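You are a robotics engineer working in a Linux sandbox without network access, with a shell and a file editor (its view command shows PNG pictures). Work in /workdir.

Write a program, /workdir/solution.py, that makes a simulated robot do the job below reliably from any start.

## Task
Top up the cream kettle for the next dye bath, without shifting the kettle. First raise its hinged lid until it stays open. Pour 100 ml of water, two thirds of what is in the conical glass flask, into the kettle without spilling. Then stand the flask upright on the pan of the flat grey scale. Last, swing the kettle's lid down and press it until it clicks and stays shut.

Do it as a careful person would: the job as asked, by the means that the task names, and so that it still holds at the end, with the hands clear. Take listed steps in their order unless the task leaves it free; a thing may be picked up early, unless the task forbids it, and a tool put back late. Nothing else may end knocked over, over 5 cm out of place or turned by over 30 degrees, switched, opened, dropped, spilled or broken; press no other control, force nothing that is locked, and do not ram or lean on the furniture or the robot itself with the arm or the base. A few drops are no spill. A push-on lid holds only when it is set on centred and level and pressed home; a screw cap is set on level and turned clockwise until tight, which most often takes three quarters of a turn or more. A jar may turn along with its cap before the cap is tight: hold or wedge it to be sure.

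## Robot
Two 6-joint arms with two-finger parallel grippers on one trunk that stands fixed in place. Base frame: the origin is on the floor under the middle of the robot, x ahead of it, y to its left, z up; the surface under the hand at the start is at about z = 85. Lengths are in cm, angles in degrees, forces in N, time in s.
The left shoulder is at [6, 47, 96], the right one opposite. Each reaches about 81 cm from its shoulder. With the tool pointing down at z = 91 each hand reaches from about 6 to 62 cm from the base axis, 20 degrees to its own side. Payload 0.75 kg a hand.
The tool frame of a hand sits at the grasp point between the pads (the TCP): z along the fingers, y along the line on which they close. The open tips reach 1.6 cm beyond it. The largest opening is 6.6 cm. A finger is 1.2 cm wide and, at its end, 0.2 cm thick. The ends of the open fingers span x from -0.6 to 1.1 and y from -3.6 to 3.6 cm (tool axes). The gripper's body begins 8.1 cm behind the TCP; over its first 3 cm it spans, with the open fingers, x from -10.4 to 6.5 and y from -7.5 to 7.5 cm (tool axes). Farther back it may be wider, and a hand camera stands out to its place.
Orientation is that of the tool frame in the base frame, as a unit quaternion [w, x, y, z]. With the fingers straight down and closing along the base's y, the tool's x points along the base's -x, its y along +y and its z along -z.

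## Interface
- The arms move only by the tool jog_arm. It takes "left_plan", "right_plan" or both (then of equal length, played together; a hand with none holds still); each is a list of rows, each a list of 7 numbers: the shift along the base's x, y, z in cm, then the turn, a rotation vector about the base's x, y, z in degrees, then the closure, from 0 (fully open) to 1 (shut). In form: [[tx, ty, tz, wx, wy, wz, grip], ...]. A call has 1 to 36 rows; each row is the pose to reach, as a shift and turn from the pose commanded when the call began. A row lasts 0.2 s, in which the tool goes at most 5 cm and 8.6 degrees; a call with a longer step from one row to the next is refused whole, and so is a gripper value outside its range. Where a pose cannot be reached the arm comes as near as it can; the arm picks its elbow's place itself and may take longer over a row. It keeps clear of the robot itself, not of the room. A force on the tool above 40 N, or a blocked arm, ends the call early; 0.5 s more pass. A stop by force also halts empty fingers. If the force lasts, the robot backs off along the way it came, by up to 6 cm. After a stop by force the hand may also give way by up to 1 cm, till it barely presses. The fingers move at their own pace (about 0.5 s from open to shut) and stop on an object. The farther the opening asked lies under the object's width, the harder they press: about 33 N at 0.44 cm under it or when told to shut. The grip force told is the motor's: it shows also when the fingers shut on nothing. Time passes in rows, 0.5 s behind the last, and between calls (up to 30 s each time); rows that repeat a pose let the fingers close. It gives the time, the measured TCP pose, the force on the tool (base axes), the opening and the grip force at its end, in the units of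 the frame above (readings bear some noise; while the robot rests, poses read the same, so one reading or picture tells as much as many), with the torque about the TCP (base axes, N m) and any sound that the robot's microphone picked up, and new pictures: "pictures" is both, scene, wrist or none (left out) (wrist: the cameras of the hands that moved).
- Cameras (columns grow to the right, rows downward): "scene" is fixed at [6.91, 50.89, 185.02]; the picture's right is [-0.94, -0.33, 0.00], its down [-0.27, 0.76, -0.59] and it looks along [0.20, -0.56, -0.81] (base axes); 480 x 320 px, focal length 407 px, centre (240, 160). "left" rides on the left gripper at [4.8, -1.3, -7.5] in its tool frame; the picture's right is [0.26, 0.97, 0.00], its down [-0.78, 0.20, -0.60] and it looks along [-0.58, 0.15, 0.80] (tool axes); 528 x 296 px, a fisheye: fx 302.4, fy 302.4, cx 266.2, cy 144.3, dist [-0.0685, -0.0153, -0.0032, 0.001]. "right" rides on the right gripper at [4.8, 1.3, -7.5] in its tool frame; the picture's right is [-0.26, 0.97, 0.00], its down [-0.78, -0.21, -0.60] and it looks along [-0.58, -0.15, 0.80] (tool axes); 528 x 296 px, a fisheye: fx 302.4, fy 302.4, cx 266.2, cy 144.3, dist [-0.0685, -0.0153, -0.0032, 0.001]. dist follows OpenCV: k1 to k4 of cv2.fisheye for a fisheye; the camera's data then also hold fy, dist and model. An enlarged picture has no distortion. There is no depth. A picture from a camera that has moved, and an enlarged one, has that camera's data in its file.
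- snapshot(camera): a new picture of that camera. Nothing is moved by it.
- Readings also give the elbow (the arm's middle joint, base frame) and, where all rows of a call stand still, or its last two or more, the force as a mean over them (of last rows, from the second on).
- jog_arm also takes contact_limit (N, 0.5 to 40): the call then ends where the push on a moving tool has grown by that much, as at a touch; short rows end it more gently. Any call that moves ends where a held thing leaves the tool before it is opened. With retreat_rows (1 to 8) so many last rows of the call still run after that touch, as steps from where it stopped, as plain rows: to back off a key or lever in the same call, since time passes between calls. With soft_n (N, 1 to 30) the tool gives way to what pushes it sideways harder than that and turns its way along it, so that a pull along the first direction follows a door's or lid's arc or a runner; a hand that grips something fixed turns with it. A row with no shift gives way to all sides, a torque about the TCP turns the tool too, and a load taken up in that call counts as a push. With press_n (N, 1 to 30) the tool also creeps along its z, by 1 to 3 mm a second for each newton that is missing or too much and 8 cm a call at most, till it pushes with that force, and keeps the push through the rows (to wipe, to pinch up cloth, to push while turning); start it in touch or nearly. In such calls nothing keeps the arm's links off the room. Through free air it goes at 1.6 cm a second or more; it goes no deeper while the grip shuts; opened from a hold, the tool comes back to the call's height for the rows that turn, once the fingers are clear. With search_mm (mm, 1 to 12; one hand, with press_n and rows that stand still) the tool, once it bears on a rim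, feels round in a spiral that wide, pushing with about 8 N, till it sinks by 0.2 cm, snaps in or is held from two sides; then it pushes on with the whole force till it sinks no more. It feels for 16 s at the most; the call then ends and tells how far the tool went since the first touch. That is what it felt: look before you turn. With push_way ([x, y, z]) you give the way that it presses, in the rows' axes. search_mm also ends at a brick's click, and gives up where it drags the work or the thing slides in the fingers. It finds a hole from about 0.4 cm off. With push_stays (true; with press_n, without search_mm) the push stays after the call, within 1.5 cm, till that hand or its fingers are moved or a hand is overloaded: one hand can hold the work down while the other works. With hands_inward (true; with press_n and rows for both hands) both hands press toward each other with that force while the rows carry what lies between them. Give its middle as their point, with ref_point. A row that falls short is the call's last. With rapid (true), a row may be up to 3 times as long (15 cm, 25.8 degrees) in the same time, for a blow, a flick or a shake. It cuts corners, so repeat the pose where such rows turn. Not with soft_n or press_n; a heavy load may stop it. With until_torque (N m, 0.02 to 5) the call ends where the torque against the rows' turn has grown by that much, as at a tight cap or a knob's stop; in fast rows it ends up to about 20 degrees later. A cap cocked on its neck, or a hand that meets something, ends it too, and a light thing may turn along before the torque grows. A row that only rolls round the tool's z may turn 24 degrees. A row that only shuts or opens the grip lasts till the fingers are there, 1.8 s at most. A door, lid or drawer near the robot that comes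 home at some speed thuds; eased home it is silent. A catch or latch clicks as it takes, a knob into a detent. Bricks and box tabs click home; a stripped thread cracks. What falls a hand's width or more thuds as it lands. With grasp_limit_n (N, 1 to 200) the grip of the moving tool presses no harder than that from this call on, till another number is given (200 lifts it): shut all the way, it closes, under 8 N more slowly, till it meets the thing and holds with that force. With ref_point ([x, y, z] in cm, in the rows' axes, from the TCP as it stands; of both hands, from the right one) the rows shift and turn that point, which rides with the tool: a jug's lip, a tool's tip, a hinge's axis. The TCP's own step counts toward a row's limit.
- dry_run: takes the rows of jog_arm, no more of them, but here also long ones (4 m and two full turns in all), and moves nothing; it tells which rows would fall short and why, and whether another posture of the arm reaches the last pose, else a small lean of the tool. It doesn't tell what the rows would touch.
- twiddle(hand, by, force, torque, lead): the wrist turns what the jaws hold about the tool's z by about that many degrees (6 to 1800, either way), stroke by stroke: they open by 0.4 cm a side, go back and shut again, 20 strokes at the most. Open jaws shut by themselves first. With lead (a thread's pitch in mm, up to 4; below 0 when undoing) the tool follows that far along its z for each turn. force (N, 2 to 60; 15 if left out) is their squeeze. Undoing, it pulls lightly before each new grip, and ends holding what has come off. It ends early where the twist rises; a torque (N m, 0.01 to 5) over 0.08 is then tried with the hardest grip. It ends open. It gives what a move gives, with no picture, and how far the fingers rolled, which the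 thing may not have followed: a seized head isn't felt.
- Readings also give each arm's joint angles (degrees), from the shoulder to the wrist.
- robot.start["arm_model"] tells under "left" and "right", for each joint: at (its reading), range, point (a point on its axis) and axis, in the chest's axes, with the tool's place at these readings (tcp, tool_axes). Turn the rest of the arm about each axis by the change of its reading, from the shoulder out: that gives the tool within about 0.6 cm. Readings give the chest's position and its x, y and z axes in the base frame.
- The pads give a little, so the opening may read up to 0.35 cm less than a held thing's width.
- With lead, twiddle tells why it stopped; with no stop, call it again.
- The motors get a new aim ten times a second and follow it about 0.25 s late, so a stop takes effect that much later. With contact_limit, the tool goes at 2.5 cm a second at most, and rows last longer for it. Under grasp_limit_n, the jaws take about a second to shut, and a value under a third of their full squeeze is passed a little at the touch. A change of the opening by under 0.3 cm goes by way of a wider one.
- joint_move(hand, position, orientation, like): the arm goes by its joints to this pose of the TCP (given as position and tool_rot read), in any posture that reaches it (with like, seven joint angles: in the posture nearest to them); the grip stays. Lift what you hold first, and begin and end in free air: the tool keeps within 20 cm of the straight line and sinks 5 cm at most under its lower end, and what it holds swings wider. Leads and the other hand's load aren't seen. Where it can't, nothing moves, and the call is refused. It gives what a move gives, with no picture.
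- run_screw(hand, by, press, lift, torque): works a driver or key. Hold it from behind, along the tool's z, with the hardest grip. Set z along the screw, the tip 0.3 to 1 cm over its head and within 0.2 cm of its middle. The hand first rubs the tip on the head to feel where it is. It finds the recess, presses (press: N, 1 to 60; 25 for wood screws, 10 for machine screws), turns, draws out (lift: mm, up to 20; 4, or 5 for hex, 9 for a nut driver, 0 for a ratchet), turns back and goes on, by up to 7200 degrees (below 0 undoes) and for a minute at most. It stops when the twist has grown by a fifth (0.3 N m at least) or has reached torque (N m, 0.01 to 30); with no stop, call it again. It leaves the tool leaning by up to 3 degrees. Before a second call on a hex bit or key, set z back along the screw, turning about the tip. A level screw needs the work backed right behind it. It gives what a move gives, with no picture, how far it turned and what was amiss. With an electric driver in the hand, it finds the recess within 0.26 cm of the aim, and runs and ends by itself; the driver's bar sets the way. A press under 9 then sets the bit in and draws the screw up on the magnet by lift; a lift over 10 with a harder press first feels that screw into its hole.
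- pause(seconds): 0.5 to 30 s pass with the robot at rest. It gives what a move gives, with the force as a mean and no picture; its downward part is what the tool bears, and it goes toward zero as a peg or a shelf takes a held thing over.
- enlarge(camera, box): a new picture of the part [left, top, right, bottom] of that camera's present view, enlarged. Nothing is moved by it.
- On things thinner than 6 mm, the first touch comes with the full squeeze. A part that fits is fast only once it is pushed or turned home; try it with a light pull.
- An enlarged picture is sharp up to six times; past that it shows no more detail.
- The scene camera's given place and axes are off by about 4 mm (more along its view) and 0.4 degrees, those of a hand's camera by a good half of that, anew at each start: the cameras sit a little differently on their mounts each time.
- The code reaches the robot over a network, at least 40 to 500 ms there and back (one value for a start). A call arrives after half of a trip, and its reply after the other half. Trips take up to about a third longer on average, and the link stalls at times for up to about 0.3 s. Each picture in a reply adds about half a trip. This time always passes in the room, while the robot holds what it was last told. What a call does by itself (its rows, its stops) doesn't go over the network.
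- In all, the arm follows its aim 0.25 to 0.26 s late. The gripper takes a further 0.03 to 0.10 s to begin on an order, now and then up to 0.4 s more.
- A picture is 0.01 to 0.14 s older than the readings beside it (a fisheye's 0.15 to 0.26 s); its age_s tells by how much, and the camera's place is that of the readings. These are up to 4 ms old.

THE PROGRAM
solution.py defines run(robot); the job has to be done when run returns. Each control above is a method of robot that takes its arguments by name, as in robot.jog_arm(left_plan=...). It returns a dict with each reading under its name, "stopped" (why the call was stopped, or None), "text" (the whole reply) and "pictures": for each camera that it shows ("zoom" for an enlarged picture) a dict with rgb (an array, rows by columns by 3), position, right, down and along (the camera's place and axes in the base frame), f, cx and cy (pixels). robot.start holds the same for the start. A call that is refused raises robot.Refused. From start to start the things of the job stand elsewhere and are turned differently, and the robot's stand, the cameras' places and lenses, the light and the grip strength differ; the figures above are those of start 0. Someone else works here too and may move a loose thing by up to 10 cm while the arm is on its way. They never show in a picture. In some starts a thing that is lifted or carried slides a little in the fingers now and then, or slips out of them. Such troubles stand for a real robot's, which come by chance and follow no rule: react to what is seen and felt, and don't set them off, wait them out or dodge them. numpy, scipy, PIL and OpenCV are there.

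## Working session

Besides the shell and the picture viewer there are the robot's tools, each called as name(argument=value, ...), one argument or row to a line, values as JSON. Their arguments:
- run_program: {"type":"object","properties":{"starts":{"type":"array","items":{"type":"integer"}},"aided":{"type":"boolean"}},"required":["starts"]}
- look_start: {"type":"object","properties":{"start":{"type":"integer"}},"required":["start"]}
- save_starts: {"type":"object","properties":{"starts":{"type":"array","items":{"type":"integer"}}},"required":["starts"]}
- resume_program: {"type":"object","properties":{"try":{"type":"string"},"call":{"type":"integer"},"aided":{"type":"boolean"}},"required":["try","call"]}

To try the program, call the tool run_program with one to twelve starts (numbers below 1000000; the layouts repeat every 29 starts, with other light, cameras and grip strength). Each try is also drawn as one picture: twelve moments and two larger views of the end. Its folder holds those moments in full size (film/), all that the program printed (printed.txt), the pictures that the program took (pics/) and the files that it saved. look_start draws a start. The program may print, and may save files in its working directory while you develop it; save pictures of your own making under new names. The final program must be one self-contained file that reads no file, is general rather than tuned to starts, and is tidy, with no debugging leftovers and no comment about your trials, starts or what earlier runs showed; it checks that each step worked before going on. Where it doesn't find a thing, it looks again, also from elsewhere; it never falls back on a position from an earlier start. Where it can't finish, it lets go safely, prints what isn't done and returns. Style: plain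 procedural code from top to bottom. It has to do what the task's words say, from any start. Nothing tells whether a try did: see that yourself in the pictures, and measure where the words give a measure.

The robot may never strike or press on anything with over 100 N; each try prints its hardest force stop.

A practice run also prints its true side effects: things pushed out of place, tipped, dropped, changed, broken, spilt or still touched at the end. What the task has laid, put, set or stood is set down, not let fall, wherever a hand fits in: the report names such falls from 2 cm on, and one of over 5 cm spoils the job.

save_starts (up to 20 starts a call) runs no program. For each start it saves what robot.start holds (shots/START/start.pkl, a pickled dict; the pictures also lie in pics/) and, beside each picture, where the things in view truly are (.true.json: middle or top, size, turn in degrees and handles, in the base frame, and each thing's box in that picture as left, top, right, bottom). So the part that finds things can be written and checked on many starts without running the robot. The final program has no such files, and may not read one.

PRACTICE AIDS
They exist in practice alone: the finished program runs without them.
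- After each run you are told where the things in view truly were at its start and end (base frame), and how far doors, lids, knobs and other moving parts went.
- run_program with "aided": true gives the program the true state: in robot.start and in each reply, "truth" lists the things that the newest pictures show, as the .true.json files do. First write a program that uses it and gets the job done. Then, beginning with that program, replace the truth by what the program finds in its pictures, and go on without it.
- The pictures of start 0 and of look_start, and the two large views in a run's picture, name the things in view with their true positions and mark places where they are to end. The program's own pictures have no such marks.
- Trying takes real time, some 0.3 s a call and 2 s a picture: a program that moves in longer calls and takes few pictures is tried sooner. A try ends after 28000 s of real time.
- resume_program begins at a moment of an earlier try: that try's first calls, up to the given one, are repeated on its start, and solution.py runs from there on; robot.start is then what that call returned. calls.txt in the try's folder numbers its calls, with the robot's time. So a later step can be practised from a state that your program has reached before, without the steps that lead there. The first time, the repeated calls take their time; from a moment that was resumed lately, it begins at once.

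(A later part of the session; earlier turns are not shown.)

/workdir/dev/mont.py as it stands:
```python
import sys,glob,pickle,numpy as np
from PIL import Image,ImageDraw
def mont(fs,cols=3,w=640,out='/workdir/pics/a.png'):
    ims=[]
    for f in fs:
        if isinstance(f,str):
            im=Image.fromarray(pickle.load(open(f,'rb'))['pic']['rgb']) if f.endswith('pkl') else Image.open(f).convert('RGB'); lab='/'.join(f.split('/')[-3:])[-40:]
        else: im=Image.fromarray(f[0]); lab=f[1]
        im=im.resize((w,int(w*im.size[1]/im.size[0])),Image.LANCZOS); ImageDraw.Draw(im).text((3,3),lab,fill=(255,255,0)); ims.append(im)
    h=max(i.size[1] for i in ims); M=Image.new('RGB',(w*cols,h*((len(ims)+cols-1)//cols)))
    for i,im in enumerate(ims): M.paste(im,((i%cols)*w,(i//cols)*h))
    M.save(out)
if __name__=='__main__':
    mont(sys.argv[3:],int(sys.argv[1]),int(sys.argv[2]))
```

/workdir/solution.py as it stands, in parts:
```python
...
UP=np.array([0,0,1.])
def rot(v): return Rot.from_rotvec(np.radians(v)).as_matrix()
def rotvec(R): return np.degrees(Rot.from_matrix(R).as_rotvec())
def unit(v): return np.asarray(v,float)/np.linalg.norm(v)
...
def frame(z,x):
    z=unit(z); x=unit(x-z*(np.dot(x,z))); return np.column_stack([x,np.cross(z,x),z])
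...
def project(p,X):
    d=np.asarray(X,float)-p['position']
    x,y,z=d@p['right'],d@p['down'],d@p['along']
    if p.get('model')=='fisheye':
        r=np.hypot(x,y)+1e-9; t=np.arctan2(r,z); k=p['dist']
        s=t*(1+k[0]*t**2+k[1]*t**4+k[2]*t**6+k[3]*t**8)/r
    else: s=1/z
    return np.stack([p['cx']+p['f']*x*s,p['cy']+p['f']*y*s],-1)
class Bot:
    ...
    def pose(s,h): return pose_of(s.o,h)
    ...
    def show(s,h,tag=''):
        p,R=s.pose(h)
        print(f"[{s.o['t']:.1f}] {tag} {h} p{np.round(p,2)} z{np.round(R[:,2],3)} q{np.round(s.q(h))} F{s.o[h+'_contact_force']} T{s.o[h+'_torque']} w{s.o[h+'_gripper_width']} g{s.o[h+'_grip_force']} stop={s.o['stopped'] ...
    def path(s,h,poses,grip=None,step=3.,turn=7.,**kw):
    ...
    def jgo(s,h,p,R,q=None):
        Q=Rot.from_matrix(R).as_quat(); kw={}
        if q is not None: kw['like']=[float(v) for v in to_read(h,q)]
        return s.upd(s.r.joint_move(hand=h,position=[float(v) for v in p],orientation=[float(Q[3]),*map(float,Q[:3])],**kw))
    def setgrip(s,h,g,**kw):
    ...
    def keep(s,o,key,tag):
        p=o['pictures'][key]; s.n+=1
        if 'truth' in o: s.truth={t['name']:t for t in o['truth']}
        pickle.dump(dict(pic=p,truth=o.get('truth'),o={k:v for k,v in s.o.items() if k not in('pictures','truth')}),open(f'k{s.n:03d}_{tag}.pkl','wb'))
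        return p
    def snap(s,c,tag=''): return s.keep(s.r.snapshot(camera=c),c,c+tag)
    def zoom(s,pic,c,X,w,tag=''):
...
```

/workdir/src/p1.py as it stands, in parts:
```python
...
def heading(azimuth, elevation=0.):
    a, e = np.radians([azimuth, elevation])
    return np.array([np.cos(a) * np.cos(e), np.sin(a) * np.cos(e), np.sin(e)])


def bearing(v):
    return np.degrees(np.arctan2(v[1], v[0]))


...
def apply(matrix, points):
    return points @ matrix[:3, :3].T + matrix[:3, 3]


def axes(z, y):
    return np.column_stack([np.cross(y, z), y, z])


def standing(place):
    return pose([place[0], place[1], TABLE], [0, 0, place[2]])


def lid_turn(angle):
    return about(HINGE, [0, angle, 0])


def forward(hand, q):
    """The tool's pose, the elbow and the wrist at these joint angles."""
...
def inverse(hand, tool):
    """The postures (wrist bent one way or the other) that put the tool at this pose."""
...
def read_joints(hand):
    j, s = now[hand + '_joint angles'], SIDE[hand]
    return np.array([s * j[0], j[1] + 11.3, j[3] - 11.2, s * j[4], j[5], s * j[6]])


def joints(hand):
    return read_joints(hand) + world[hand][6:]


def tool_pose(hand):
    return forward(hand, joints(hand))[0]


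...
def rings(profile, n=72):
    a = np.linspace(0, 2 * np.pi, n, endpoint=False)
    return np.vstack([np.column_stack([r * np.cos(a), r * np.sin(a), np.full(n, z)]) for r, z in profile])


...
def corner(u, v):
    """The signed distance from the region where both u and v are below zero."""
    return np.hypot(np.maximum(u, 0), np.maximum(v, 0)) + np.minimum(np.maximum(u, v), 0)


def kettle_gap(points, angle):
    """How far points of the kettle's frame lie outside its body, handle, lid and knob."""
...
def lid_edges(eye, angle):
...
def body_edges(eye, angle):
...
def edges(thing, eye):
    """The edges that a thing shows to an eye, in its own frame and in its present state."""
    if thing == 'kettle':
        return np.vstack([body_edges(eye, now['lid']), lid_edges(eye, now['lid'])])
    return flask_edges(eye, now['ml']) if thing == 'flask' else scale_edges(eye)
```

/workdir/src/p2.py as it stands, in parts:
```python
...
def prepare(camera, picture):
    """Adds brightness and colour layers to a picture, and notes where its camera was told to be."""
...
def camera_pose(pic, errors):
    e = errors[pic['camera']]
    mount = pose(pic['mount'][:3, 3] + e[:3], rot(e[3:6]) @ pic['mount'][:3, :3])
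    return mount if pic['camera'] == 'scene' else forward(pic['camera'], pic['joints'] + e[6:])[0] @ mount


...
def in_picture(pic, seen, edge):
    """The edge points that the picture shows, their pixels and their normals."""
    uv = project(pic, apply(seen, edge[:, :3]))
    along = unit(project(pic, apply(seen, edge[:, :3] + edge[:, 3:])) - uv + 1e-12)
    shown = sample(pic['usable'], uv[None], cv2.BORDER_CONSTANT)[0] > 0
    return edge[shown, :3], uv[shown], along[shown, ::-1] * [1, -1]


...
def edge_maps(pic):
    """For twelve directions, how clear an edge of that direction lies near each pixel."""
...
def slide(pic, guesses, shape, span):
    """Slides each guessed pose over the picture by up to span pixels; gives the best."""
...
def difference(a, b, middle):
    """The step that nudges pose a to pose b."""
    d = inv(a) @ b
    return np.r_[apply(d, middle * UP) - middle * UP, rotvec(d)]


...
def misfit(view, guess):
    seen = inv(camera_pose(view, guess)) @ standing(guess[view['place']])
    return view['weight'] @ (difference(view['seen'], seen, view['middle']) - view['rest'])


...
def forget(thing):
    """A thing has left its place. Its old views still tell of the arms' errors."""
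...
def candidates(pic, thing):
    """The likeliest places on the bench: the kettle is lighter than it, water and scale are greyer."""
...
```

```bash
cd /workdir/src; cat > p3.py <<'E'
# -------------------------------------------------------------------------------------- room

def arm_balls(hand, q, opening):
    """Balls (x, y, z, radius) that cover the arm. The first four are the ends of the fingers."""
    tool, elbow, wrist = forward(hand, q)
    finger = [(.2, .2, .9, .8), (0, .5, -1.2, .7), (0, .8, -2.8, 1.1), (0, 1.3, -4.6, 1.6), (0, 1.6, -6.8, 1.9)]
    balls = np.array([(x, s * (opening / 2 + y), z, r) for x, y, z, r in finger for s in (1, -1)] + [
        (0, 5.3, -9.8, 2.5), (0, -5.3, -9.8, 2.5), (0, 2.6, -9.8, 2.8), (0, -2.6, -9.8, 2.8),
        (5.3, 1.3 * SIDE[hand], -8.2, 1.5), (3.5, 0, -9.8, 1.8), (-4.5, 0, -10.5, 2.2), (-7.8, 0, -10.4, 3.1),
        (0, 0, -13.5, 3.5), (0, 0, -17, 3.5), (0, 0, -20, 4)])
    balls[:, :3] = apply(tool, balls[:, :3])
    return np.vstack([balls, np.c_[np.linspace(wrist, elbow, 8)[1:], np.full(7, 4.)]])


def clearance(hand, q, opening=OPENING, lid=None, at=None, load=None):
    """The least gap between the arm, with the flask that it holds, and all that is round it.

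    at names a thing that the hand is taking hold of; load is the flask's pose in the tool's frame.
    """
    balls = arm_balls(hand, q, opening)
    x, y, z, r = balls.T
    gaps = [z - r - TABLE - 2, np.maximum(68 - x, z - 120) - r, np.hypot(x + 3, y) - r - 6,
            corner(np.hypot(x - SHOULDER[hand][0], y - SHOULDER[hand][1]) - 4, z - 100) - r]
    if 'flask' in world and load is None and at != 'flask':
        gaps.append(corner(np.hypot(x - world['flask'][0], y - world['flask'][1]) - 4.2, z - TABLE - 16.5) - r)
    if 'kettle' in world:
        if load is not None:
            glass = apply(forward(hand, q)[0] @ load, GLASS)
            balls = np.vstack([balls, np.c_[glass, np.zeros(len(glass))]])
        balls = balls[4:] if at == 'kettle' else balls
        near = apply(inv(standing(world['kettle'])), balls[:, :3])
        gaps.append(np.minimum(kettle_gap(near, now['lid'] if lid is None else lid),
                               norm(near - [-6.3, 0, 17.7], axis=1) - 2.4) - balls[:, 3])
    return min(gap.min() for gap in gaps)


GLASS = rings([(np.interp(z, *FLASK_CONE.T[::-1]), z) for z in np.linspace(0, 14.5, 9)], 12)


def comfortable(q):
    """Away from the joints' stops and from the postures in which the tool is hard to steer."""
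    return min((q - LOWEST).min(), (HIGHEST - q).min()) > 6 and 22 < q[2] < 150 and abs(q[4]) > 13


def between(a, b, step=2., turn=5.):
    """Poses on the straight way from a to b, b included."""
    twist = rotvec(b[:3, :3] @ a[:3, :3].T)
    n = int(max(norm(b[:3, 3] - a[:3, 3]) / step, norm(twist) / turn)) + 1
    return [pose(a[:3, 3] + (b - a)[:3, 3] * s, rot(twist * s) @ a[:3, :3]) for s in np.arange(1, n + 1) / n]


def trace(hand, q, poses, strict=True):
    """The joint angles that go on from q through these poses, or None."""
    path = []
    for tool in poses:
        postures = [p for p in inverse(hand, tool) if p[4] * q[4] > 0]
        if not postures or abs(postures[0] - q).max() > 60 or strict and not comfortable(postures[0]):
            return None
        q = postures[0]
        path.append(q)
    return path


def route(hand, start, goal, gap):
    """Corners of a way through joint space that keeps this gap, or None."""
    ends = [(q, clearance(hand, q) - .3) for q in (start, goal)]

    def free(a, b):
        return all(clearance(hand, q) > min(gap, *(c + abs(q - end).max() / 30 for end, c in ends))
                   for q in np.linspace(a, b, int(abs(b - a).max() / 4) + 2))

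    if free(start, goal):
        return [goal]
    dice = np.random.default_rng(0)
    for wide in np.linspace(.3, 2.5, 500):
        shift = dice.normal([0, -12, -8, 0, 0, 0], [18, 15, 18, 25, 25, 25]) * wide
        for shares in ([.5], [.1, .9]):
            corners = [start + (goal - start) * s + shift for s in shares] + [goal]
            if all(comfortable(q) and clearance(hand, q) > gap for q in corners[:-1]) and all(
                    free(a, b) for a, b in zip([start] + corners, corners)):
                return corners
    return None


# ------------------------------------------------------------------------------------ moving

def call(name, **arguments):
    reply = getattr(now['robot'], name)(**arguments)
    now.update({key: value for key, value in reply.items() if value is not None})
    return reply


def need(condition, complaint):
    if not condition:
        raise RuntimeError(complaint)


def give_in(hand):
    """After a stop the arm is told to be where it is."""
    now[hand + ' aim'] = read_joints(hand)


def travel(hand, goal, gap=4.):
    """Takes the empty hand to a posture by short joint moves. Tells whether it got there."""
    q = joints(hand)
    corners = route(hand, q, goal, gap)
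    for a, b in zip([q] + (corners or []), corners or []):
        for hop in np.linspace(a, b, int((abs(b - a) / [30, 25, 30, 60, 45, 90]).max()) + 2)[1:]:
            aim = hop - world[hand][6:]
            if abs(aim[4]) < 6:
                aim[4] = np.copysign(6, aim[4])
            tool, s = forward(hand, aim)[0], SIDE[hand]
            reply = call('joint_move', hand=hand, position=tool[:3, 3].tolist(),
                         orientation=np.roll(Rotation.from_matrix(tool[:3, :3]).as_quat(), 1).tolist(),
                         like=np.array([s * aim[0], aim[1] - 11.3, 0, aim[2] + 11.2, s * aim[3], aim[4],
                                        s * aim[5]]).tolist())
            now[hand + ' aim'] = aim
            if reply['stopped']:
                give_in(hand)
                return False
    return corners is not None


def drive(hand, path, learn=True, **options):
    """Moves through true joint angles, a row each, leading every joint by its friction.

    Gives the reply of the last call. With learn, the joints' droop is taken from where they end.
    """
    q, aim, way = joints(hand), now[hand + ' aim'], np.zeros(6)
    aims = []
    for target in path:
        moves = abs(target - q) > .04
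        way, q = np.where(moves, np.sign(target - q), way), np.where(moves, target, q)
        aim = np.where(moves, target - world[hand][6:] + now[hand + ' droop'] + way * FRICTION, aim)
        last = aims[-1] if aims else now[hand + ' aim']
        aims += list(np.linspace(last, aim, len(between(forward(hand, last)[0], forward(hand, aim)[0], 4.5, 8)) + 1)[1:])
    texts = ''
    for first in range(0, len(aims), 36):
        start = forward(hand, now[hand + ' aim'])[0]
        rows = [[*(tool - start)[:3, 3], *rotvec(tool @ inv(start)), now[hand + ' grip']]
                for tool in (forward(hand, aim)[0] for aim in aims[first:first + 36])]
        reply = call('jog_arm', **{hand + '_plan': np.array(rows).tolist()}, **options)
        now[hand + ' aim'] = aims[first + len(rows) - 1]
        texts += reply['text']
        if reply['stopped']:
            give_in(hand)
            break
    if learn and not reply['stopped']:
        droop = now[hand + ' aim'] - read_joints(hand) - way * FRICTION
        now[hand + ' droop'] = np.where(way, np.clip(droop, -3, 3), now[hand + ' droop'])
    return dict(reply, text=texts)


def move(hand, *poses, step=2., turn=5., **options):
    """Moves the tool in straight lines through these poses."""
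    line = [tool for a, b in zip((tool_pose(hand),) + poses, poses) for tool in between(a, b, step, turn)]
    path = trace(hand, joints(hand), line, strict=False)
    need(path, f'the {hand} arm cannot reach on')
    return drive(hand, path, **options)


def settle(hand, tool, within=.12):
    """Corrects a small miss of the tool's pose."""
    for _ in range(3):
        miss = difference(tool, tool_pose(hand), 0)
        if norm(miss[:3]) < within and norm(miss[3:]) < 5 * within or move(hand, tool)['stopped']:
            break


def grip(hand, opening, **options):
    now[hand + ' grip'] = 1 - opening / OPENING
    return call('jog_arm', **{hand + '_plan': [[0] * 6 + [now[hand + ' grip']]] * 3}, **options)


# ----------------------------------------------------------------------------------- looking

def photograph(camera, point=None, radius=None):
    """A new picture, enlarged round a point if one is given. The arms are blanked in the scene's."""
    if point is None:
        pic = prepare(camera, call('snapshot', camera=camera)['pictures'][camera])
        now[camera + ' picture'] = pic
    else:
        whole = now[camera + ' picture']
        at = apply(inv(camera_pose(whole, world)), point)
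        size = np.array(whole['usable'].shape[::-1])
        half = size / 2 * np.clip(2 * radius * whole['f'] / norm(at) / size[1], 1 / 6, .98)
        centre = np.clip(project(whole, at), half, size - half)
        box = np.r_[centre - half, centre + half].astype(int).tolist()
        pic = prepare(camera, call('enlarge', camera=camera, box=box)['pictures']['zoom'])
    if camera == 'scene':
        for hand in SIDE:
            balls = arm_balls(hand, joints(hand), now[hand + '_gripper_width'])
            at = apply(inv(camera_pose(pic, world)), balls[:, :3])
            for uv, r in zip(project(pic, at), (balls[:, 3] + .5) * pic['f'] / np.maximum(at[:, 2], 10)):
                cv2.circle(pic['usable'], np.clip(uv, -9e3, 9e3).astype(int).tolist(), int(r), 0, -1)
    return pic


def calibrated(camera):
    return camera == 'scene' or sum(view['camera'] == camera for view in views) >= 3


def examine(pic, thing, place, turns=(0,), span=14):
    """Fits a thing near a place, trying these turns of it. The fit also tells the place found."""
    def shape(eye):
        return edges(thing, eye)

    camera = camera_pose(pic, world)
    rolls, slack = [0], [1.5, 1.5, .4, .5, .5, 6]
    if not calibrated(pic['camera']):
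        rolls, span, slack = range(-8, 9, 2), 45, [2, 2, 2, 4, 4, 6]
    guesses = [pose(turn=[0, 0, roll]) @ inv(camera) @ standing(place + [0, 0, turn])
               for roll in rolls for turn in turns]
    seen = slide(pic, guesses, shape, span)
    found = fit(pic, seen, shape, MIDDLE[thing], slack)
    there = camera @ found['seen']
    middle = apply(there, MIDDLE[thing] * UP)
    sight = middle - camera[:3, 3]
    middle += sight * np.clip((TABLE + MIDDLE[thing] - middle[2]) / min(sight[2], -1), -.1, .1)
    return dict(found, at=np.r_[middle[:2], bearing(there[:, 0])])


def search(camera, thing):
    """Looks for a thing all over a camera's view of the bench, and notes it if it is found."""
    whole = photograph(camera)
    turns = {'kettle': range(0, 360, 8), 'scale': (-6, 0, 6, 174, 180, 186), 'flask': (0,)}[thing]
    for place in candidates(whole, thing):
        pic = photograph(camera, apply(standing(place), MIDDLE[thing] * UP), RADIUS[thing]) \
            if camera == 'scene' else whole
        found = examine(pic, thing, place, turns, 40)
        if found['quality'] > GOOD[thing]:
            forget(thing)
            world[thing] = found['at']
            remember(pic, thing, found)
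            return True
    return False


GOOD = {'kettle': .3, 'flask': .3, 'scale': .35}


def camera_postures(hand, target, wishes, gap):
    """Postures that turn the hand's camera to a target from (azimuth, elevation, distance, roll)."""
    postures = []
    for azimuth, elevation, distance, roll in wishes:
        along = -heading(bearing(SHOULDER[hand] - target) + azimuth, elevation)
        camera = pose(target - distance * along,
                      axes(along, np.cross(along, unit(np.cross(along, UP)))) @ rot([0, 0, roll]))
        postures += [q for q in inverse(hand, camera @ inv(now[hand + ' picture']['mount']))
                     if comfortable(q) and max(abs(q[3]), abs(q[5])) < 125 and clearance(hand, q) > gap]
    return postures


def find(thing):
    """Looks for a thing with the scene camera, and then from the hands."""
    if search('scene', thing):
        return
    forget(thing)
    for hand in (['right', 'left'] if thing == 'flask' else ['left', 'right']):
        travel(hand, HOME - [25 * SIDE[hand], 0, 0, 0, 0, 0])
        if search('scene', thing):
            return
        for swing in (0, 25, 50):
            if travel(hand, HOME + [swing * SIDE[hand], -10, -15, 0, -20, 0]) and search(hand, thing):
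                return
        travel(hand, HOME)
    need(False, f'the {thing} was not found')


HOME = np.array([0., -8., 79.6, 0., 108.9, 0.])


def has_moved(thing, hand=None):
    """Checks on a thing with the hand's camera, else the scene's, and finds it anew if it has moved."""
    for camera in [hand, 'scene'] if hand else ['scene']:
        middle = apply(standing(world[thing]), MIDDLE[thing] * UP)
        pic = photograph(camera) if camera == hand else photograph(camera, middle, RADIUS[thing])
        found = examine(pic, thing, world[thing])
        if found['quality'] > GOOD[thing]:
            change = found['at'] - world[thing]
            moved = norm(change[:2]) > .8 or thing != 'flask' and abs((change[2] + 180) % 360 - 180) > 4
            if moved:
                forget(thing)
                world[thing] = found['at']
            if moved or camera == hand:
                remember(pic, thing, found)
            return moved
    before = world[thing]
    return search('scene', thing) and norm((world[thing] - before)[:2]) > .8


def calibrate(hand, thing, count):
    """Views a thing from postures that differ widely, which tells the errors of the arm's readings."""
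    wishes = list(itertools.product(range(-75, 76, 25), (25, 40, 55), (26, 34), (-70, -35, 0, 35, 70)))
    tried = [view['joints'] for view in views if view['camera'] == hand]
    goal = len(tried) + count
    for _ in range(2 * count + 2):
        if sum(view['camera'] == hand for view in views) >= goal:
            return
        gap, here = 4. if calibrated(hand) else 7., joints(hand)
        postures = camera_postures(hand, apply(standing(world[thing]), MIDDLE[thing] * UP), wishes, gap)
        need(postures, f'the {hand} hand cannot look at the {thing}')
        weights = np.array([2, 2, 1.5, 1, 1, .7])
        q = max(postures, key=lambda q: min([110] + [norm((q - other) * weights) for other in tried])
                - .5 * abs(q - here).max())
        tried.append(q)
        if travel(hand, q, gap):
            call('pause', seconds=.5)
            has_moved(thing)
            pic = photograph(hand)
            found = examine(pic, thing, world[thing], span=30)
            if found['quality'] > GOOD[thing]:
                remember(pic, thing, found)
    need(calibrated(hand), f'the {hand} camera does not show the {thing}')


E
cat > /workdir/dev/hook.py <<'E'


# ======== DEV HOOK
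import pickle as _pk, time as _tm
_log=open('log.txt','w'); _n=[0]
def L(*a):
    print(f"[{now.get('t',0):.1f}]",*[np.round(x,2).tolist() if isinstance(x,(np.ndarray,float,list)) else x for x in a],file=_log,flush=True)
def truth_places(things):
    T={t['name']:t for t in things}; o={}
    if 'kettle lid' in T:
        c=np.array(T['kettle lid']['centre']); o['lid']=T['kettle lid']['now']
    if 'kettle' in T: k=T['kettle']; o['kettle']=np.r_[(np.array(k['centre'])-2.8*heading(k['yaw']))[:2],k['yaw']]
    if 'conical flask' in T: o['flask']=np.r_[T['conical flask']['centre'],T['conical flask']['tilt']]
    if 'yarn scale pan' in T: o['scale']=np.r_[np.array(T['yarn scale pan']['top'][:2])-[1.8,0],0]
    return o
def TR(): return {k:np.round(v,1).tolist() for k,v in truth_places(now.get('truth',[])).items()}
_call=call
def call(name,**a):
    try: r=_call(name,**a)
    except Exception as e: L('REFUSED',name,str(e)[:300]); raise
    extra=[l for l in r['text'].split('\n') if l and not l.startswith(('left_','right_','chest','t:','truth'))]
    if name not in('snapshot','enlarge'):
        h=a.get('hand') or ('left' if 'left_plan' in a else 'right')
        L(' call',_n[0]+1,name,h,len(a.get(h+'_plan',[])),'q',read_joints(h).round().astype(int),'F',now[h+'_contact_force'],'w',now[h+'_gripper_width'],now[h+'_grip_force'],r['stopped'] or '',' | '.join(extra)[:300])
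    _n[0]+=1
    return r
_drive=drive
def drive(hand,path,**k):
    q0=read_joints(hand); r=_drive(hand,path,**k)
    L('  drive miss',difference(forward(hand,path[-1])[0],tool_pose(hand),0),'dq',read_joints(hand)-q0,'lag',now[hand+' aim']-read_joints(hand)); return r
_fit=fit; _k=[0]
def fit(pic,seen,shape,middle,slack,*a,**k):
    r=_fit(pic,seen,shape,middle,slack,*a,**k); _k[0]+=1
    im=cv2.resize(pic['rgb'],None,fx=2,fy=2,interpolation=cv2.INTER_CUBIC)
    for u,v in in_picture(pic,r['seen'],shape(inv(r['seen'])[:3,3]))[1]*2: cv2.circle(im,(int(u),int(v)),1,(255,0,0),-1)
    cv2.imwrite(f'f{_k[0]:03d}_{pic["camera"]}.jpg',im[...,::-1]); L(' fit',_k[0],pic['camera'],middle,'q',float(r['quality'])); return r
_photograph=photograph
def photograph(camera,*a):
    pic=_photograph(camera,*a)
    _pk.dump(dict(pic={k:v for k,v in pic.items() if k not in('layers','maps')},world=dict(world),now={k:v for k,v in now.items() if k not in('robot','pictures') and 'picture' not in k}),open(f'k{_n[0]:03d}_{camera}.pkl','wb')); return pic
_remember=remember
def remember(pic,thing,found):
    _remember(pic,thing,found); L(' remember',thing,world[thing],pic['camera'],world[pic['camera']],'misfit',[float(round(norm(misfit(v,world)),1)) for v in views],TR().get(thing,''))
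def save(tag):
    _pk.dump((dict(world),list(views),{k:v for k,v in now.items() if k not in('robot','pictures','truth')}),open(f'state_{tag}.pkl','wb')); L('SAVED',tag,'after call',_n[0])
E
cat > /workdir/dev/x1.py <<'E'
def begin(robot):
    now.clear(); world.clear(); views.clear()
    now.update(robot.start, robot=robot, lid=0., ml=FULL_ML)
    world.update(scene=np.zeros(6), left=np.zeros(12), right=np.zeros(12))
    for hand in SIDE:
        now.update({hand + ' grip': 0., hand + ' aim': read_joints(hand), hand + ' droop': np.array([0, -.5, 0, 0, 0, 0])})
        now[hand + ' picture'] = prepare(hand, robot.start['pictures'][hand])
def run(robot):
    begin(robot)
    for th in ('kettle','scale','flask'): find(th)
    calibrate('left','kettle',5); travel('left',HOME)
    calibrate('right','kettle',3); calibrate('right','scale',2); calibrate('right','flask',1)
    print({k:v.round(2).tolist() for k,v in world.items()}, now['t'])
E
cat > /workdir/dev/b.sh <<'E'
#!/bin/bash
cd /workdir; cat src/p[0-9].py dev/hook.py "$@" > solution.py; python3 -c "import ast;ast.parse(open('solution.py').read())"
E
chmod +x /workdir/dev/b.sh; /workdir/dev/b.sh dev/x1.py
```

```text
(no output)
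```

run_program(
  starts=[3,2],
  aided=true,
)

```text
start 3: the program ran to its end; ended at 77 s after 67 calls; force stops 0; side effects: none; picture: runs/011_start3/film.png
truly, at the start (base frame, cm): kettle lid middle [38.0, 11.5, 104.9], turned to -0.0 degrees (shut 0.0, open 82.0); conical flask middle [28.9, -35.0, 92.2], turned 40.0 degrees; kettle middle [38.9, 14.2, 94.8], turned 72.0 degrees; yarn scale pan top [45.8, -15.0, 86.8], turned -90.0 degrees; wad of wool waste middle [29.5, -50.5, 85.7], turned 10.0 degrees; wad of wool waste middle [35.0, -53.5, 85.7], turned -40.0 degrees; wad of wool waste middle [41.0, -51.5, 85.7], turned -90.0 degrees; empty paper tube middle [50.0, -64.0, 86.4], turned 90.0 degrees; yarn scale tare button middle [35.4, -20.5, 86.9], slid to -0.0 (shut 0.0, open 0.2); lint roller middle [60.2, -34.9, 87.6], turned 0.0 degrees; threaded madder yarn cop middle [70.0, -59.0, 101.8], turned -90.0 degrees; rust yarn cop middle [53.5, 72.5, 87.6], turned 83.0 degrees
truly, at the end (base frame, cm): kettle lid middle [38.0, 11.5, 104.9], turned to -0.0 degrees (shut 0.0, open 82.0); conical flask middle [28.9, -35.0, 92.2], turned 40.0 degrees; kettle middle [38.9, 14.2, 94.8], turned 72.0 degrees; yarn scale pan top [45.8, -15.0, 86.8], turned -90.0 degrees; wad of wool waste middle [35.0, -53.5, 85.7], turned -40.0 degrees; wad of wool waste middle [29.5, -50.5, 85.7], turned 10.0 degrees; wad of wool waste middle [41.0, -51.5, 85.7], turned -90.0 degrees; empty paper tube middle [50.0, -64.0, 86.4], turned 90.0 degrees; lint roller middle [60.2, -34.9, 87.6], turned 0.0 degrees; threaded madder yarn cop middle [70.0, -59.0, 101.8], turned -90.0 degrees; yarn scale tare button middle [35.4, -20.5, 86.9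], slid to -0.0 (shut 0.0, open 0.2); left bench drawer middle [43.0, -80.5, 70.7], slid to 0.0 (shut 0.0, open 33.0); lint roller drum middle [65.8, -34.9, 87.6], turned to -0.0 degrees (shut 0.0, open 360.0); rust yarn cop middle [53.5, 72.5, 87.6], turned 83.0 degrees
truly, parts that move: kettle lid turns from 0 (shut) to 82 (open) degrees: -0 at the start, -0 to -0 on the way, -0 at the end; yarn scale tare button slides from 0 (shut) to 2 (open) mm: -0 at the start, -0 to -0 on the way, -0 at the end; kettle switch turns from 0 (shut) to 14 (open) degrees: -0 at the start, -0 to -0 on the way, -0 at the end; lint roller drum turns from 0 (shut) to 360 (open) degrees: -0 at the start, -0 to -0 on the way, -0 at the end; stapler arm turns from 0 (shut) to 9 (open) degrees: -0 at the start, -0 to -0 on the way, -0 at the end; left bench drawer slides from 0 (shut) to 330 (open) mm: 0 at the start, 0 to 0 on the way, 0 at the end
{'scene': [-0.63, 0.36, -0.06, 0.22, 0.02, 0.37], 'left': [-0.16, 0.12, 0.15, -0.08, 0.11, -0.01, -1.58, 0.49, -0.08, 4.5, 0.51, 0.13], 'right': [0.29, -0.13, -0.45, 0.13, -0.18, 0.05, 2.31, 0.37, -0.18, -4.89, -1.13, 4.51], 'kettle': [37.68, 11.45, 72.19], 'scale': [44.04, -14.73, 0.62], 'flask': [29.07, -34.84, 2.52]} 75.8

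start 2: the program ran to its end; ended at 63 s after 65 calls; force stops 0; side effects: none; picture: runs/011_start2/film.png
truly, at the start (base frame, cm): kettle lid middle [47.5, 14.4, 104.9], turned to -0.0 degrees (shut 0.0, open 82.0); conical flask middle [36.8, -32.0, 92.2], turned 67.0 degrees; kettle middle [48.6, 11.8, 94.8], turned -65.0 degrees; yarn scale pan top [50.8, -15.0, 86.8], turned -90.0 degrees; wad of wool waste middle [34.5, -50.5, 85.7], turned 10.0 degrees; wad of wool waste middle [40.0, -53.5, 85.7], turned -40.0 degrees; wad of wool waste middle [46.0, -51.5, 85.7], turned -90.0 degrees; yarn scale tare button middle [40.4, -20.5, 86.9], slid to -0.0 (shut 0.0, open 0.2); empty paper tube middle [55.0, -64.0, 86.4], turned 90.0 degrees; lint roller middle [65.2, -34.9, 87.6], turned 0.0 degrees
truly, at the end (base frame, cm): kettle lid middle [47.5, 14.4, 104.9], turned to -0.0 degrees (shut 0.0, open 82.0); conical flask middle [36.8, -32.0, 92.2], turned 67.0 degrees; kettle middle [48.6, 11.8, 94.8], turned -65.0 degrees; yarn scale pan top [50.8, -15.0, 86.8], turned -90.0 degrees; yarn scale tare button middle [40.4, -20.5, 86.9], slid to -0.0 (shut 0.0, open 0.2); wad of wool waste middle [34.5, -50.5, 85.7], turned 10.0 degrees; wad of wool waste middle [46.0, -51.5, 85.7], turned -90.0 degrees; yarn scale middle [49.0, -15.0, 85.9], turned -90.0 degrees; lint roller middle [65.2, -34.9, 87.6], turned 0.0 degrees
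truly, parts that move: kettle lid turns from 0 (shut) to 82 (open) degrees: -0 at the start, -0 to -0 on the way, -0 at the end; yarn scale tare button slides from 0 (shut) to 2 (open) mm: -0 at the start, -0 to -0 on the way, -0 at the end; kettle switch turns from 0 (shut) to 14 (open) degrees: -0 at the start, -0 to -0 on the way, -0 at the end; lint roller drum turns from 0 (shut) to 360 (open) degrees: -0 at the start, -0 to -0 on the way, -0 at the end
{'scene': [0.27, 0.33, -0.22, 0.01, -0.11, -0.01], 'left': [0.09, -0.16, -0.26, -0.17, 0.05, 0.02, -0.85, 0.42, -0.04, 3.23, -0.78, 1.09], 'right': [-0.22, 0.01, 0.22, 0.09, -0.0, -0.01, -0.84, 0.23, -0.75, 2.3, 0.53, 0.41], 'kettle': [47.73, 14.99, -65.21], 'scale': [49.33, -14.83, -0.43], 'flask': [37.15, -31.82, 2.17]} 62.4
```

```bash
cd /workdir; grep -v -e ' call' runs/011_start3/log.txt | cut -c1-260; grep -e ' call' runs/011_start3/log.txt | head -12 | cut -c1-200; python3 dev/mont.py 4 500 $(ls runs/011_start3/f0*.jpg | awk 'NR<=3 || NR%2==1' | head -16)
```

```text
[0.0]  fit 1 scene 14.0 q 0.61
[0.0]  remember kettle [38.37, 11.02, 71.54] scene [0.0, -0.0, 0.27, -0.03, -0.13, 0.0] misfit [0.5] [38.0, 11.5, 72.0]
[0.0]  fit 2 scene 1.8 q 0.78
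[0.0]  remember scale [44.82, -15.0, -0.19] scene [0.0, -0.0, 0.12, 0.13, -0.18, -0.0] misfit [1.5, 1.5] [44.0, -15.0, 0.0]
[0.0]  fit 3 scene 6.0 q 0.6
[0.0]  remember flask [29.49, -34.97, 1.05] scene [0.0, -0.0, 0.01, 0.15, -0.09, -0.0] misfit [2.0, 1.3, 1.1] [28.9, -35.0, 92.2, 0.0]
[7.8]  fit 4 scene 14.0 q 0.61
[7.8]  fit 5 left 14.0 q 0.6
[7.8]  remember kettle [38.27, 11.46, 71.59] left [-0.0, -0.03, 0.0, -0.03, -0.02, 0.01, -1.08, 1.61, -0.66, 4.3, 0.8, 1.09] misfit [2.0, 1.2, 1.0, 0.3] [38.0, 11.5, 72.0]
[13.2]  fit 6 scene 14.0 q 0.61
[13.2]  fit 7 left 14.0 q 0.58
[13.2]  remember kettle [37.68, 11.49, 71.92] left [-0.01, 0.03, 0.06, -0.06, -0.04, -0.0, -1.64, 0.57, -0.0, 4.55, 0.53, 0.2] misfit [2.3, 1.2, 0.9, 0.5, 0.7] [38.0, 11.5, 72.0]
[20.2]  fit 8 scene 14.0 q 0.61
[20.2]  fit 9 left 14.0 q 0.55
[20.2]  remember kettle [37.59, 11.57, 71.92] left [-0.07, 0.0, 0.04, -0.1, -0.05, 0.0, -1.65, 0.36, 0.21, 4.56, 0.59, 0.33] misfit [2.4, 1.2, 0.9, 0.6, 0.9, 2.1] [38.0, 11.5, 72.0]
[26.3]  fit 10 scene 14.0 q 0.61
[26.3]  fit 11 left 14.0 q 0.59
[26.3]  remember kettle [37.74, 11.5, 71.87] left [-0.07, 0.08, 0.14, -0.21, 0.15, -0.0, -1.58, 0.69, -0.25, 4.66, 0.48, 0.23] misfit [2.3, 1.2, 0.9, 1.0, 1.3, 2.3, 2.4] [38.0, 11.5, 72.0]
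[34.3]  fit 12 scene 14.0 q 0.61
[34.3]  fit 13 left 14.0 q 0.63
[34.3]  remember kettle [37.58, 11.48, 71.99] left [-0.16, 0.1, 0.11, -0.1, 0.1, -0.0, -1.64, 0.44, -0.02, 4.52, 0.56, 0.15] misfit [2.4, 1.2, 0.8, 1.8, 1.6, 2.7, 3.2, 4.3] [38.0, 11.5, 72.0]
[46.6]  fit 14 scene 14.0 q 0.61
[46.6]  fit 15 right 14.0 q 0.6
[46.6]  remember kettle [37.61, 11.48, 72.07] right [0.04, 0.05, 0.01, 0.03, -0.04, 0.02, 1.54, 0.0, -0.36, -4.34, 0.71, 3.18] misfit [2.5, 1.2, 0.8, 1.9, 1.6, 2.7, 3.3, 4.2, 0.9] [38.0, 11.5, 72.0]
[52.6]  fit 16 scene 14.0 q 0.61
[52.6]  fit 17 right 14.0 q 0.61
[52.6]  remember kettle [37.74, 11.61, 72.23] right [0.09, -0.13, -0.35, 0.15, -0.19, 0.04, 2.33, 0.76, -0.97, -4.85, -0.53, 4.44] misfit [2.6, 1.2, 0.9, 1.8, 1.6, 2.7, 3.2, 4.3, 1.8, 1.6] [38.0, 11.5, 72.0]
[58.8]  fit 18 scene 14.0 q 0.61
[58.8]  fit 19 right 14.0 q 0.57
[58.8]  remember kettle [37.75, 11.6, 72.27] right [0.18, -0.07, -0.34, 0.21, -0.17, 0.04, 2.39, 0.46, -0.31, -4.93, -1.13, 4.44] misfit [2.7, 1.2, 0.9, 1.8, 1.6, 2.7, 3.3, 4.2, 2.1, 1.8, 1.1] [38.0, 11.5, 72.0]
[64.5]  fit 20 scene 1.8 q 0.78
[64.5]  fit 21 right 1.8 q 0.7
[64.5]  remember scale [44.04, -14.66, 0.38] right [0.3, -0.12, -0.39, 0.18, -0.12, 0.05, 2.29, 0.4, -0.2, -4.89, -1.16, 4.44] misfit [2.6, 1.5, 0.8, 1.8, 1.7, 2.7, 3.3, 4.2, 2.1, 1.6, 1.2, 1.8] [44.0, -15.0, 0.0]
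[70.0]  fit 22 scene 1.8 q 0.78
[70.0]  fit 23 right 1.8 q 0.7
[70.0]  remember scale [44.01, -14.68, 0.55] right [0.33, -0.11, -0.41, 0.13, -0.1, 0.05, 2.28, 0.39, -0.16, -4.92, -1.16, 4.47] misfit [2.6, 1.9, 0.8, 1.9, 1.7, 2.7, 3.3, 4.2, 2.1, 1.6, 1.2, 1.3, 1.1] [44.0, -15.0, 0.0]
[75.8]  fit 24 scene 6.0 q 0.6
[75.8]  fit 25 right 6.0 q 0.57
[75.8]  remember flask [29.07, -34.84, 2.52] right [0.29, -0.13, -0.45, 0.13, -0.18, 0.05, 2.31, 0.37, -0.18, -4.89, -1.13, 4.51] misfit [2.5, 1.9, 1.0, 1.9, 1.9, 2.7, 3.3, 4.1, 1.8, 1.7, 1.2, 1.5, 1.1, 1.4] [28.9, -35.0, 92.2, 0.0]
[6.5]  call 7 joint_move left 0 q [-21, -9, 92, -53, 77, -54] F [10.9, -2.0, 7.2] w 6.61 0.0  
[7.8]  call 8 pause right 0 q [0, -8, 80, 0, 109, 0] F [-0.5, 0.0, -0.6] w 6.61 0.0  
[10.5]  call 11 joint_move left 0 q [-11, 12, 78, -68, 88, -74] F [-12.4, 1.1, -7.3] w 6.61 0.0  
[11.9]  call 12 joint_move left 0 q [0, 33, 63, -84, 100, -95] F [-17.2, -2.0, -4.9] w 6.61 0.0  
[13.2]  call 13 pause right 0 q [0, -8, 80, 0, 109, 0] F [-0.7, 0.6, -0.3] w 6.61 0.0  
[16.0]  call 16 joint_move left 0 q [5, 23, 87, -90, 98, -75] F [16.3, 1.3, 0.0] w 6.61 0.1  
[17.5]  call 17 joint_move left 0 q [10, 10, 112, -98, 97, -53] F [12.4, 1.4, -1.8] w 6.61 0.1  
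[19.0]  call 18 joint_move left 0 q [15, -2, 136, -105, 95, -33] F [11.6, 2.6, -4.5] w 6.61 0.1  
[20.2]  call 19 pause right 0 q [0, -8, 80, 0, 109, 0] F [-0.8, 0.8, 0.4] w 6.61 0.1  
[23.3]  call 22 joint_move left 0 q [-4, -10, 135, -111, 63, -51] F [0.4, 3.5, -10.0] w 6.61 0.1  
[25.0]  call 23 joint_move left 0 q [-22, -18, 133, -119, 31, -69] F [2.9, 2.6, -8.6] w 6.61 0.1  
[26.3]  call 24 pause right 0 q [0, -8, 80, 0, 109, 0] F [0.8, 0.7, -0.5] w 6.61 0.0  
```

View /workdir/pics/a.png

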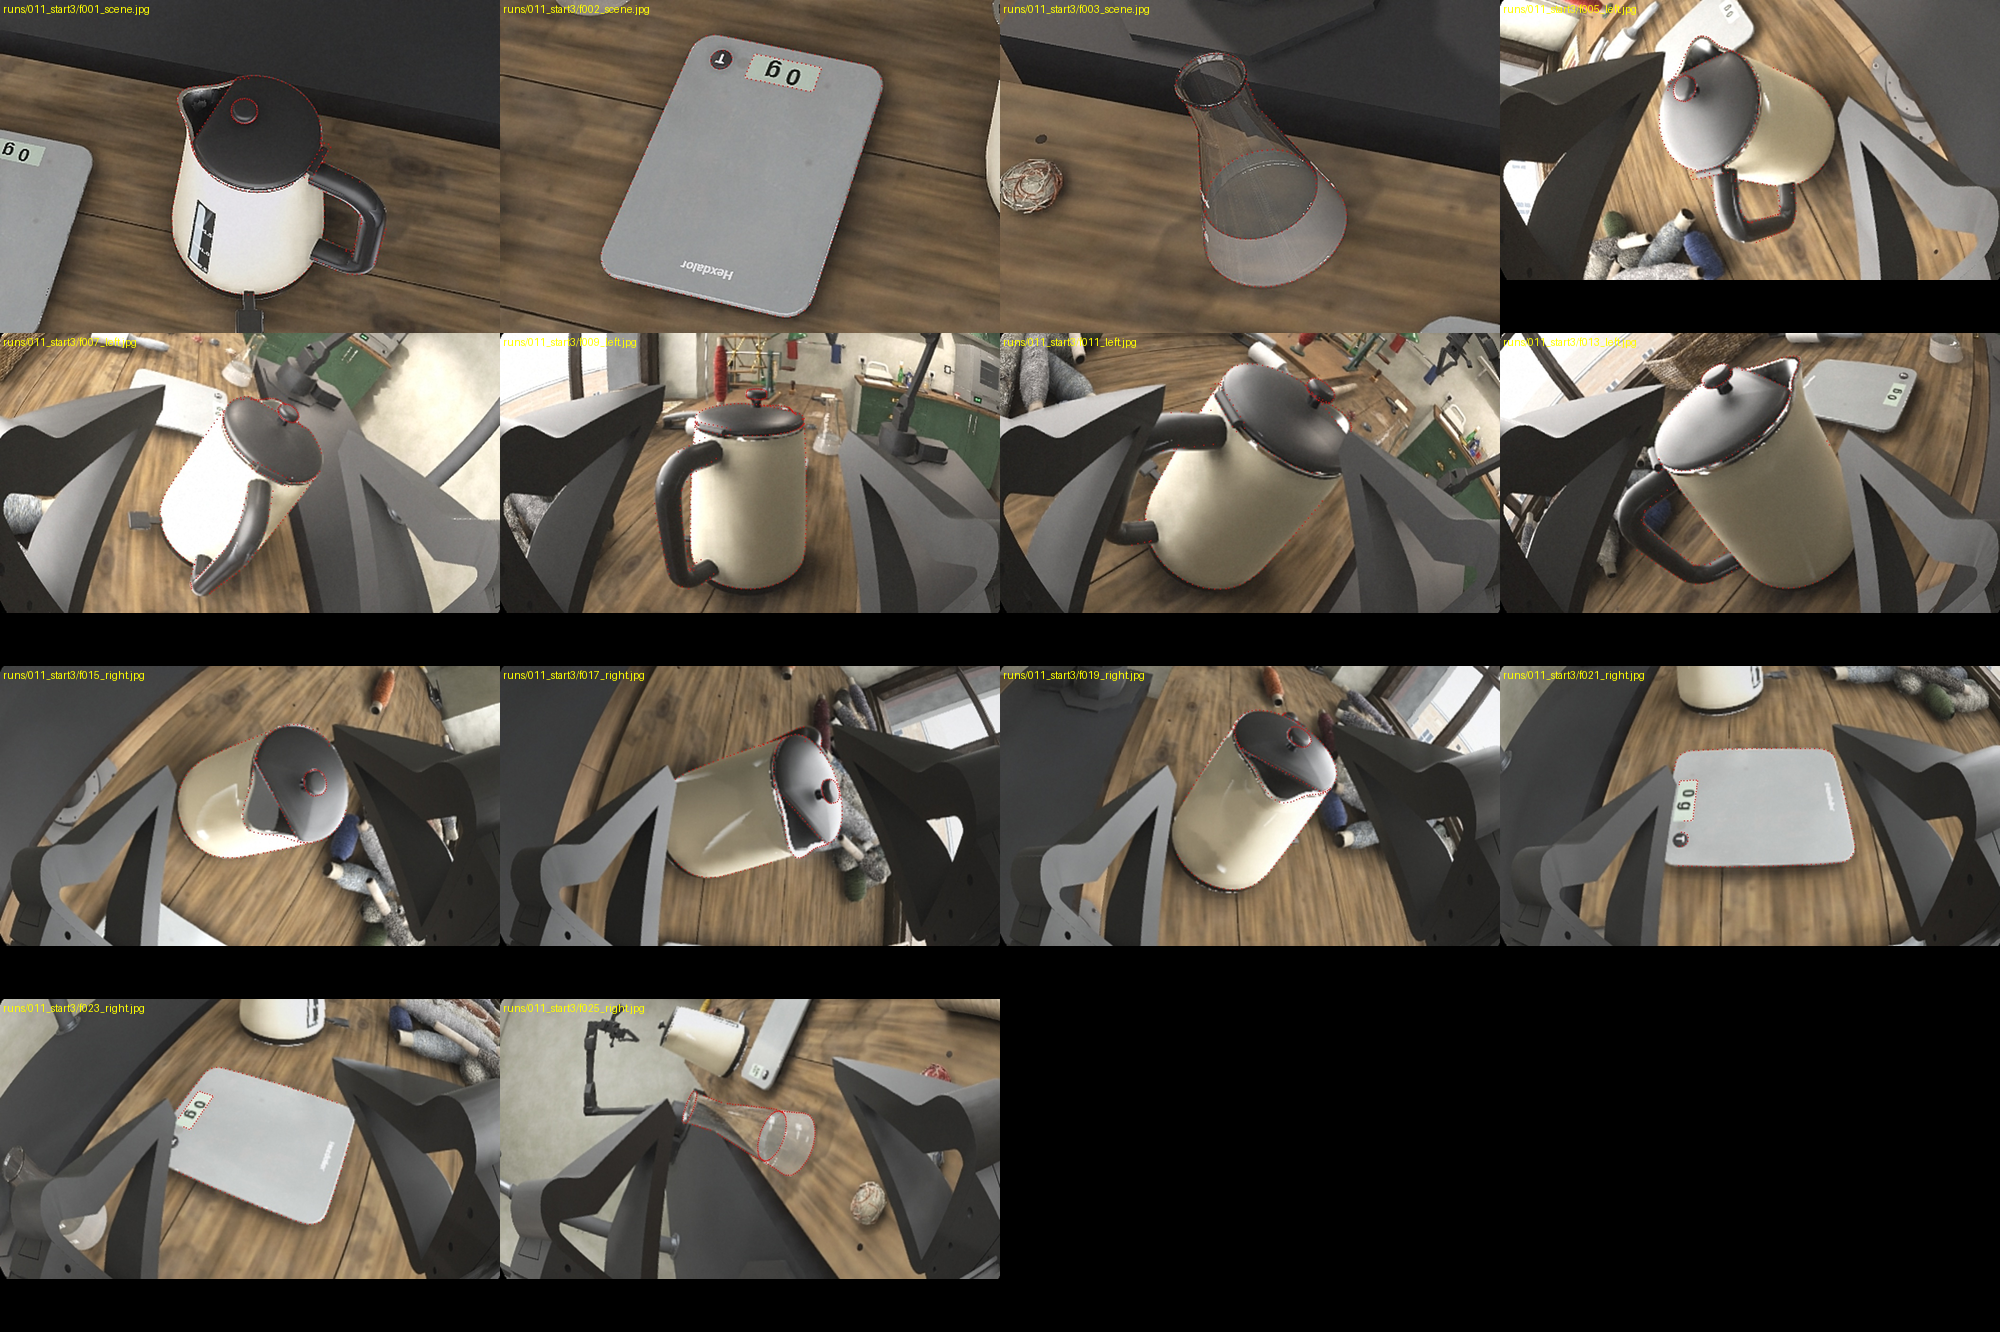

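```bash
cd /workdir/src; cat > p4.py <<'E'
# ----------------------------------------------------------------------------------- the lid

BACK_OFF = pose([0, 0, -6.])


def on_knob(hold, angle):
    return standing(world['kettle']) @ lid_turn(angle) @ hold


def lid_plan(hand, first, last):
    """The easiest way to pinch the knob and swing the lid: its cost, the hold and the first posture."""
    best = np.inf, None, None
    angles = np.linspace(first, last, 9)
    for azimuth, slope, flip in itertools.product(range(0, 360, 15), (18, 28, 45), (1, -1)):
        turn = axes(-heading(azimuth, slope), flip * heading(azimuth + 90))
        hold = pose(KNOB + .1 * UP - turn @ [.25, 0, .7], turn)
        swing = [on_knob(hold, angle) for angle in angles]
        for q in inverse(hand, swing[0] @ BACK_OFF):
            path = trace(hand, q, [swing[0] @ BACK_OFF, *swing, swing[-1] @ BACK_OFF])
            if not path:
                continue
            cost = abs(np.diff(path[1:-1], axis=0)).sum(0) @ [1, 1, 1, 1, 1, .5] + .1 * abs(q - HOME).sum()
            if cost < best[0] and all(clearance(hand, p, 4.6, angle, at='kettle') > .9
                                      for p, angle in zip(path, [first, *angles, last])):
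                best = cost, hold, q
    return best


def lid_angle(pic):
    """How far the lid stands open in a picture, or None if the picture does not tell."""
    seen = inv(camera_pose(pic, world)) @ standing(world['kettle'])
    body = fit(pic, seen, lambda eye: body_edges(eye, now['lid']), MIDDLE['kettle'], [.3] * 3 + [.4] * 3, (5, 3))
    seen = body['seen'] if body['quality'] > GOOD['kettle'] else seen

    def score(angle):
        _, uv, normal = in_picture(pic, seen, lid_edges(inv(seen)[:3, 3], angle))
        way = np.round(bearing(normal.T) / 15).astype(int) % 12
        return edge_maps(pic)[way, uv[:, 1].astype(int), uv[:, 0].astype(int)].sum() / (len(uv) + 20)

    angles = np.arange(-1., 90, 1)
    scores = np.array([score(angle) for angle in angles])
    return angles[scores.argmax()], scores


E
cat > /workdir/dev/x2.py <<'E'
def begin(robot):
    now.clear(); world.clear(); views.clear()
    now.update(robot.start, robot=robot, lid=0., ml=FULL_ML)
    world.update(scene=np.zeros(6), left=np.zeros(12), right=np.zeros(12))
    for hand in SIDE:
        now.update({hand + ' grip': 0., hand + ' aim': read_joints(hand), hand + ' droop': np.array([0, -.5, 0, 0, 0, 0])})
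        now[hand + ' picture'] = prepare(hand, robot.start['pictures'][hand])
def peek(hand,tag):
    for pic in (photograph('scene',apply(standing(world['kettle']),20*UP),14),photograph(hand)):
        a,s=lid_angle(pic); L('PEEK',tag,pic['camera'],a,float(s.max()),float(np.median(s)),TR())
def run(robot):
    begin(robot)
    for th in ('kettle','scale','flask'): find(th)
    plans={h:lid_plan(h,0,82) for h in SIDE}; hand=min(SIDE,key=lambda h:plans[h][0]); L('plans',[plans[h][0] for h in SIDE])
    calibrate(hand,'kettle',4)
    _,hold,q=lid_plan(hand,0,82); L('hold',hold[:3,2],hold[:3,0],q)
    grip(hand,4.6); travel(hand,q,3); call('pause',seconds=.5); has_moved('kettle',hand)
    move(hand,on_knob(hold,0)); settle(hand,on_knob(hold,0)); peek(hand,'at knob'); save('knob')
    grip(hand,0,grasp_limit_n=10); peek(hand,'gripped')
    for a,b in ((0,12),(12,81)):
        drive(hand,trace(hand,joints(hand),[on_knob(hold,x) for x in np.arange(a+3,b+.1,3)],False),learn=False); now['lid']=b
        peek(hand,f'at {b}')
    grip(hand,4.6); move(hand,on_knob(hold,81)@BACK_OFF); call('pause',seconds=2); peek(hand,'let go'); save('open')
    move(hand,on_knob(hold,82)); settle(hand,on_knob(hold,82)); grip(hand,0,grasp_limit_n=10); peek(hand,'gripped')
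    for a,b in ((82,7),(7,3),(3,0),(0,-3),(-3,-6)):
        drive(hand,trace(hand,joints(hand),[on_knob(hold,x) for x in np.linspace(a,b,int((a-b)/3)+2)[1:]],False),learn=False); now['lid']=max(b,0)
        peek(hand,f'at {b}')
    move(hand,on_knob(hold,0),learn=False)
    grip(hand,4.6); move(hand,on_knob(hold,0)@BACK_OFF); call('pause',seconds=1); peek(hand,'let go')
E
/workdir/dev/b.sh dev/x2.py
```

```text
(no output)
```

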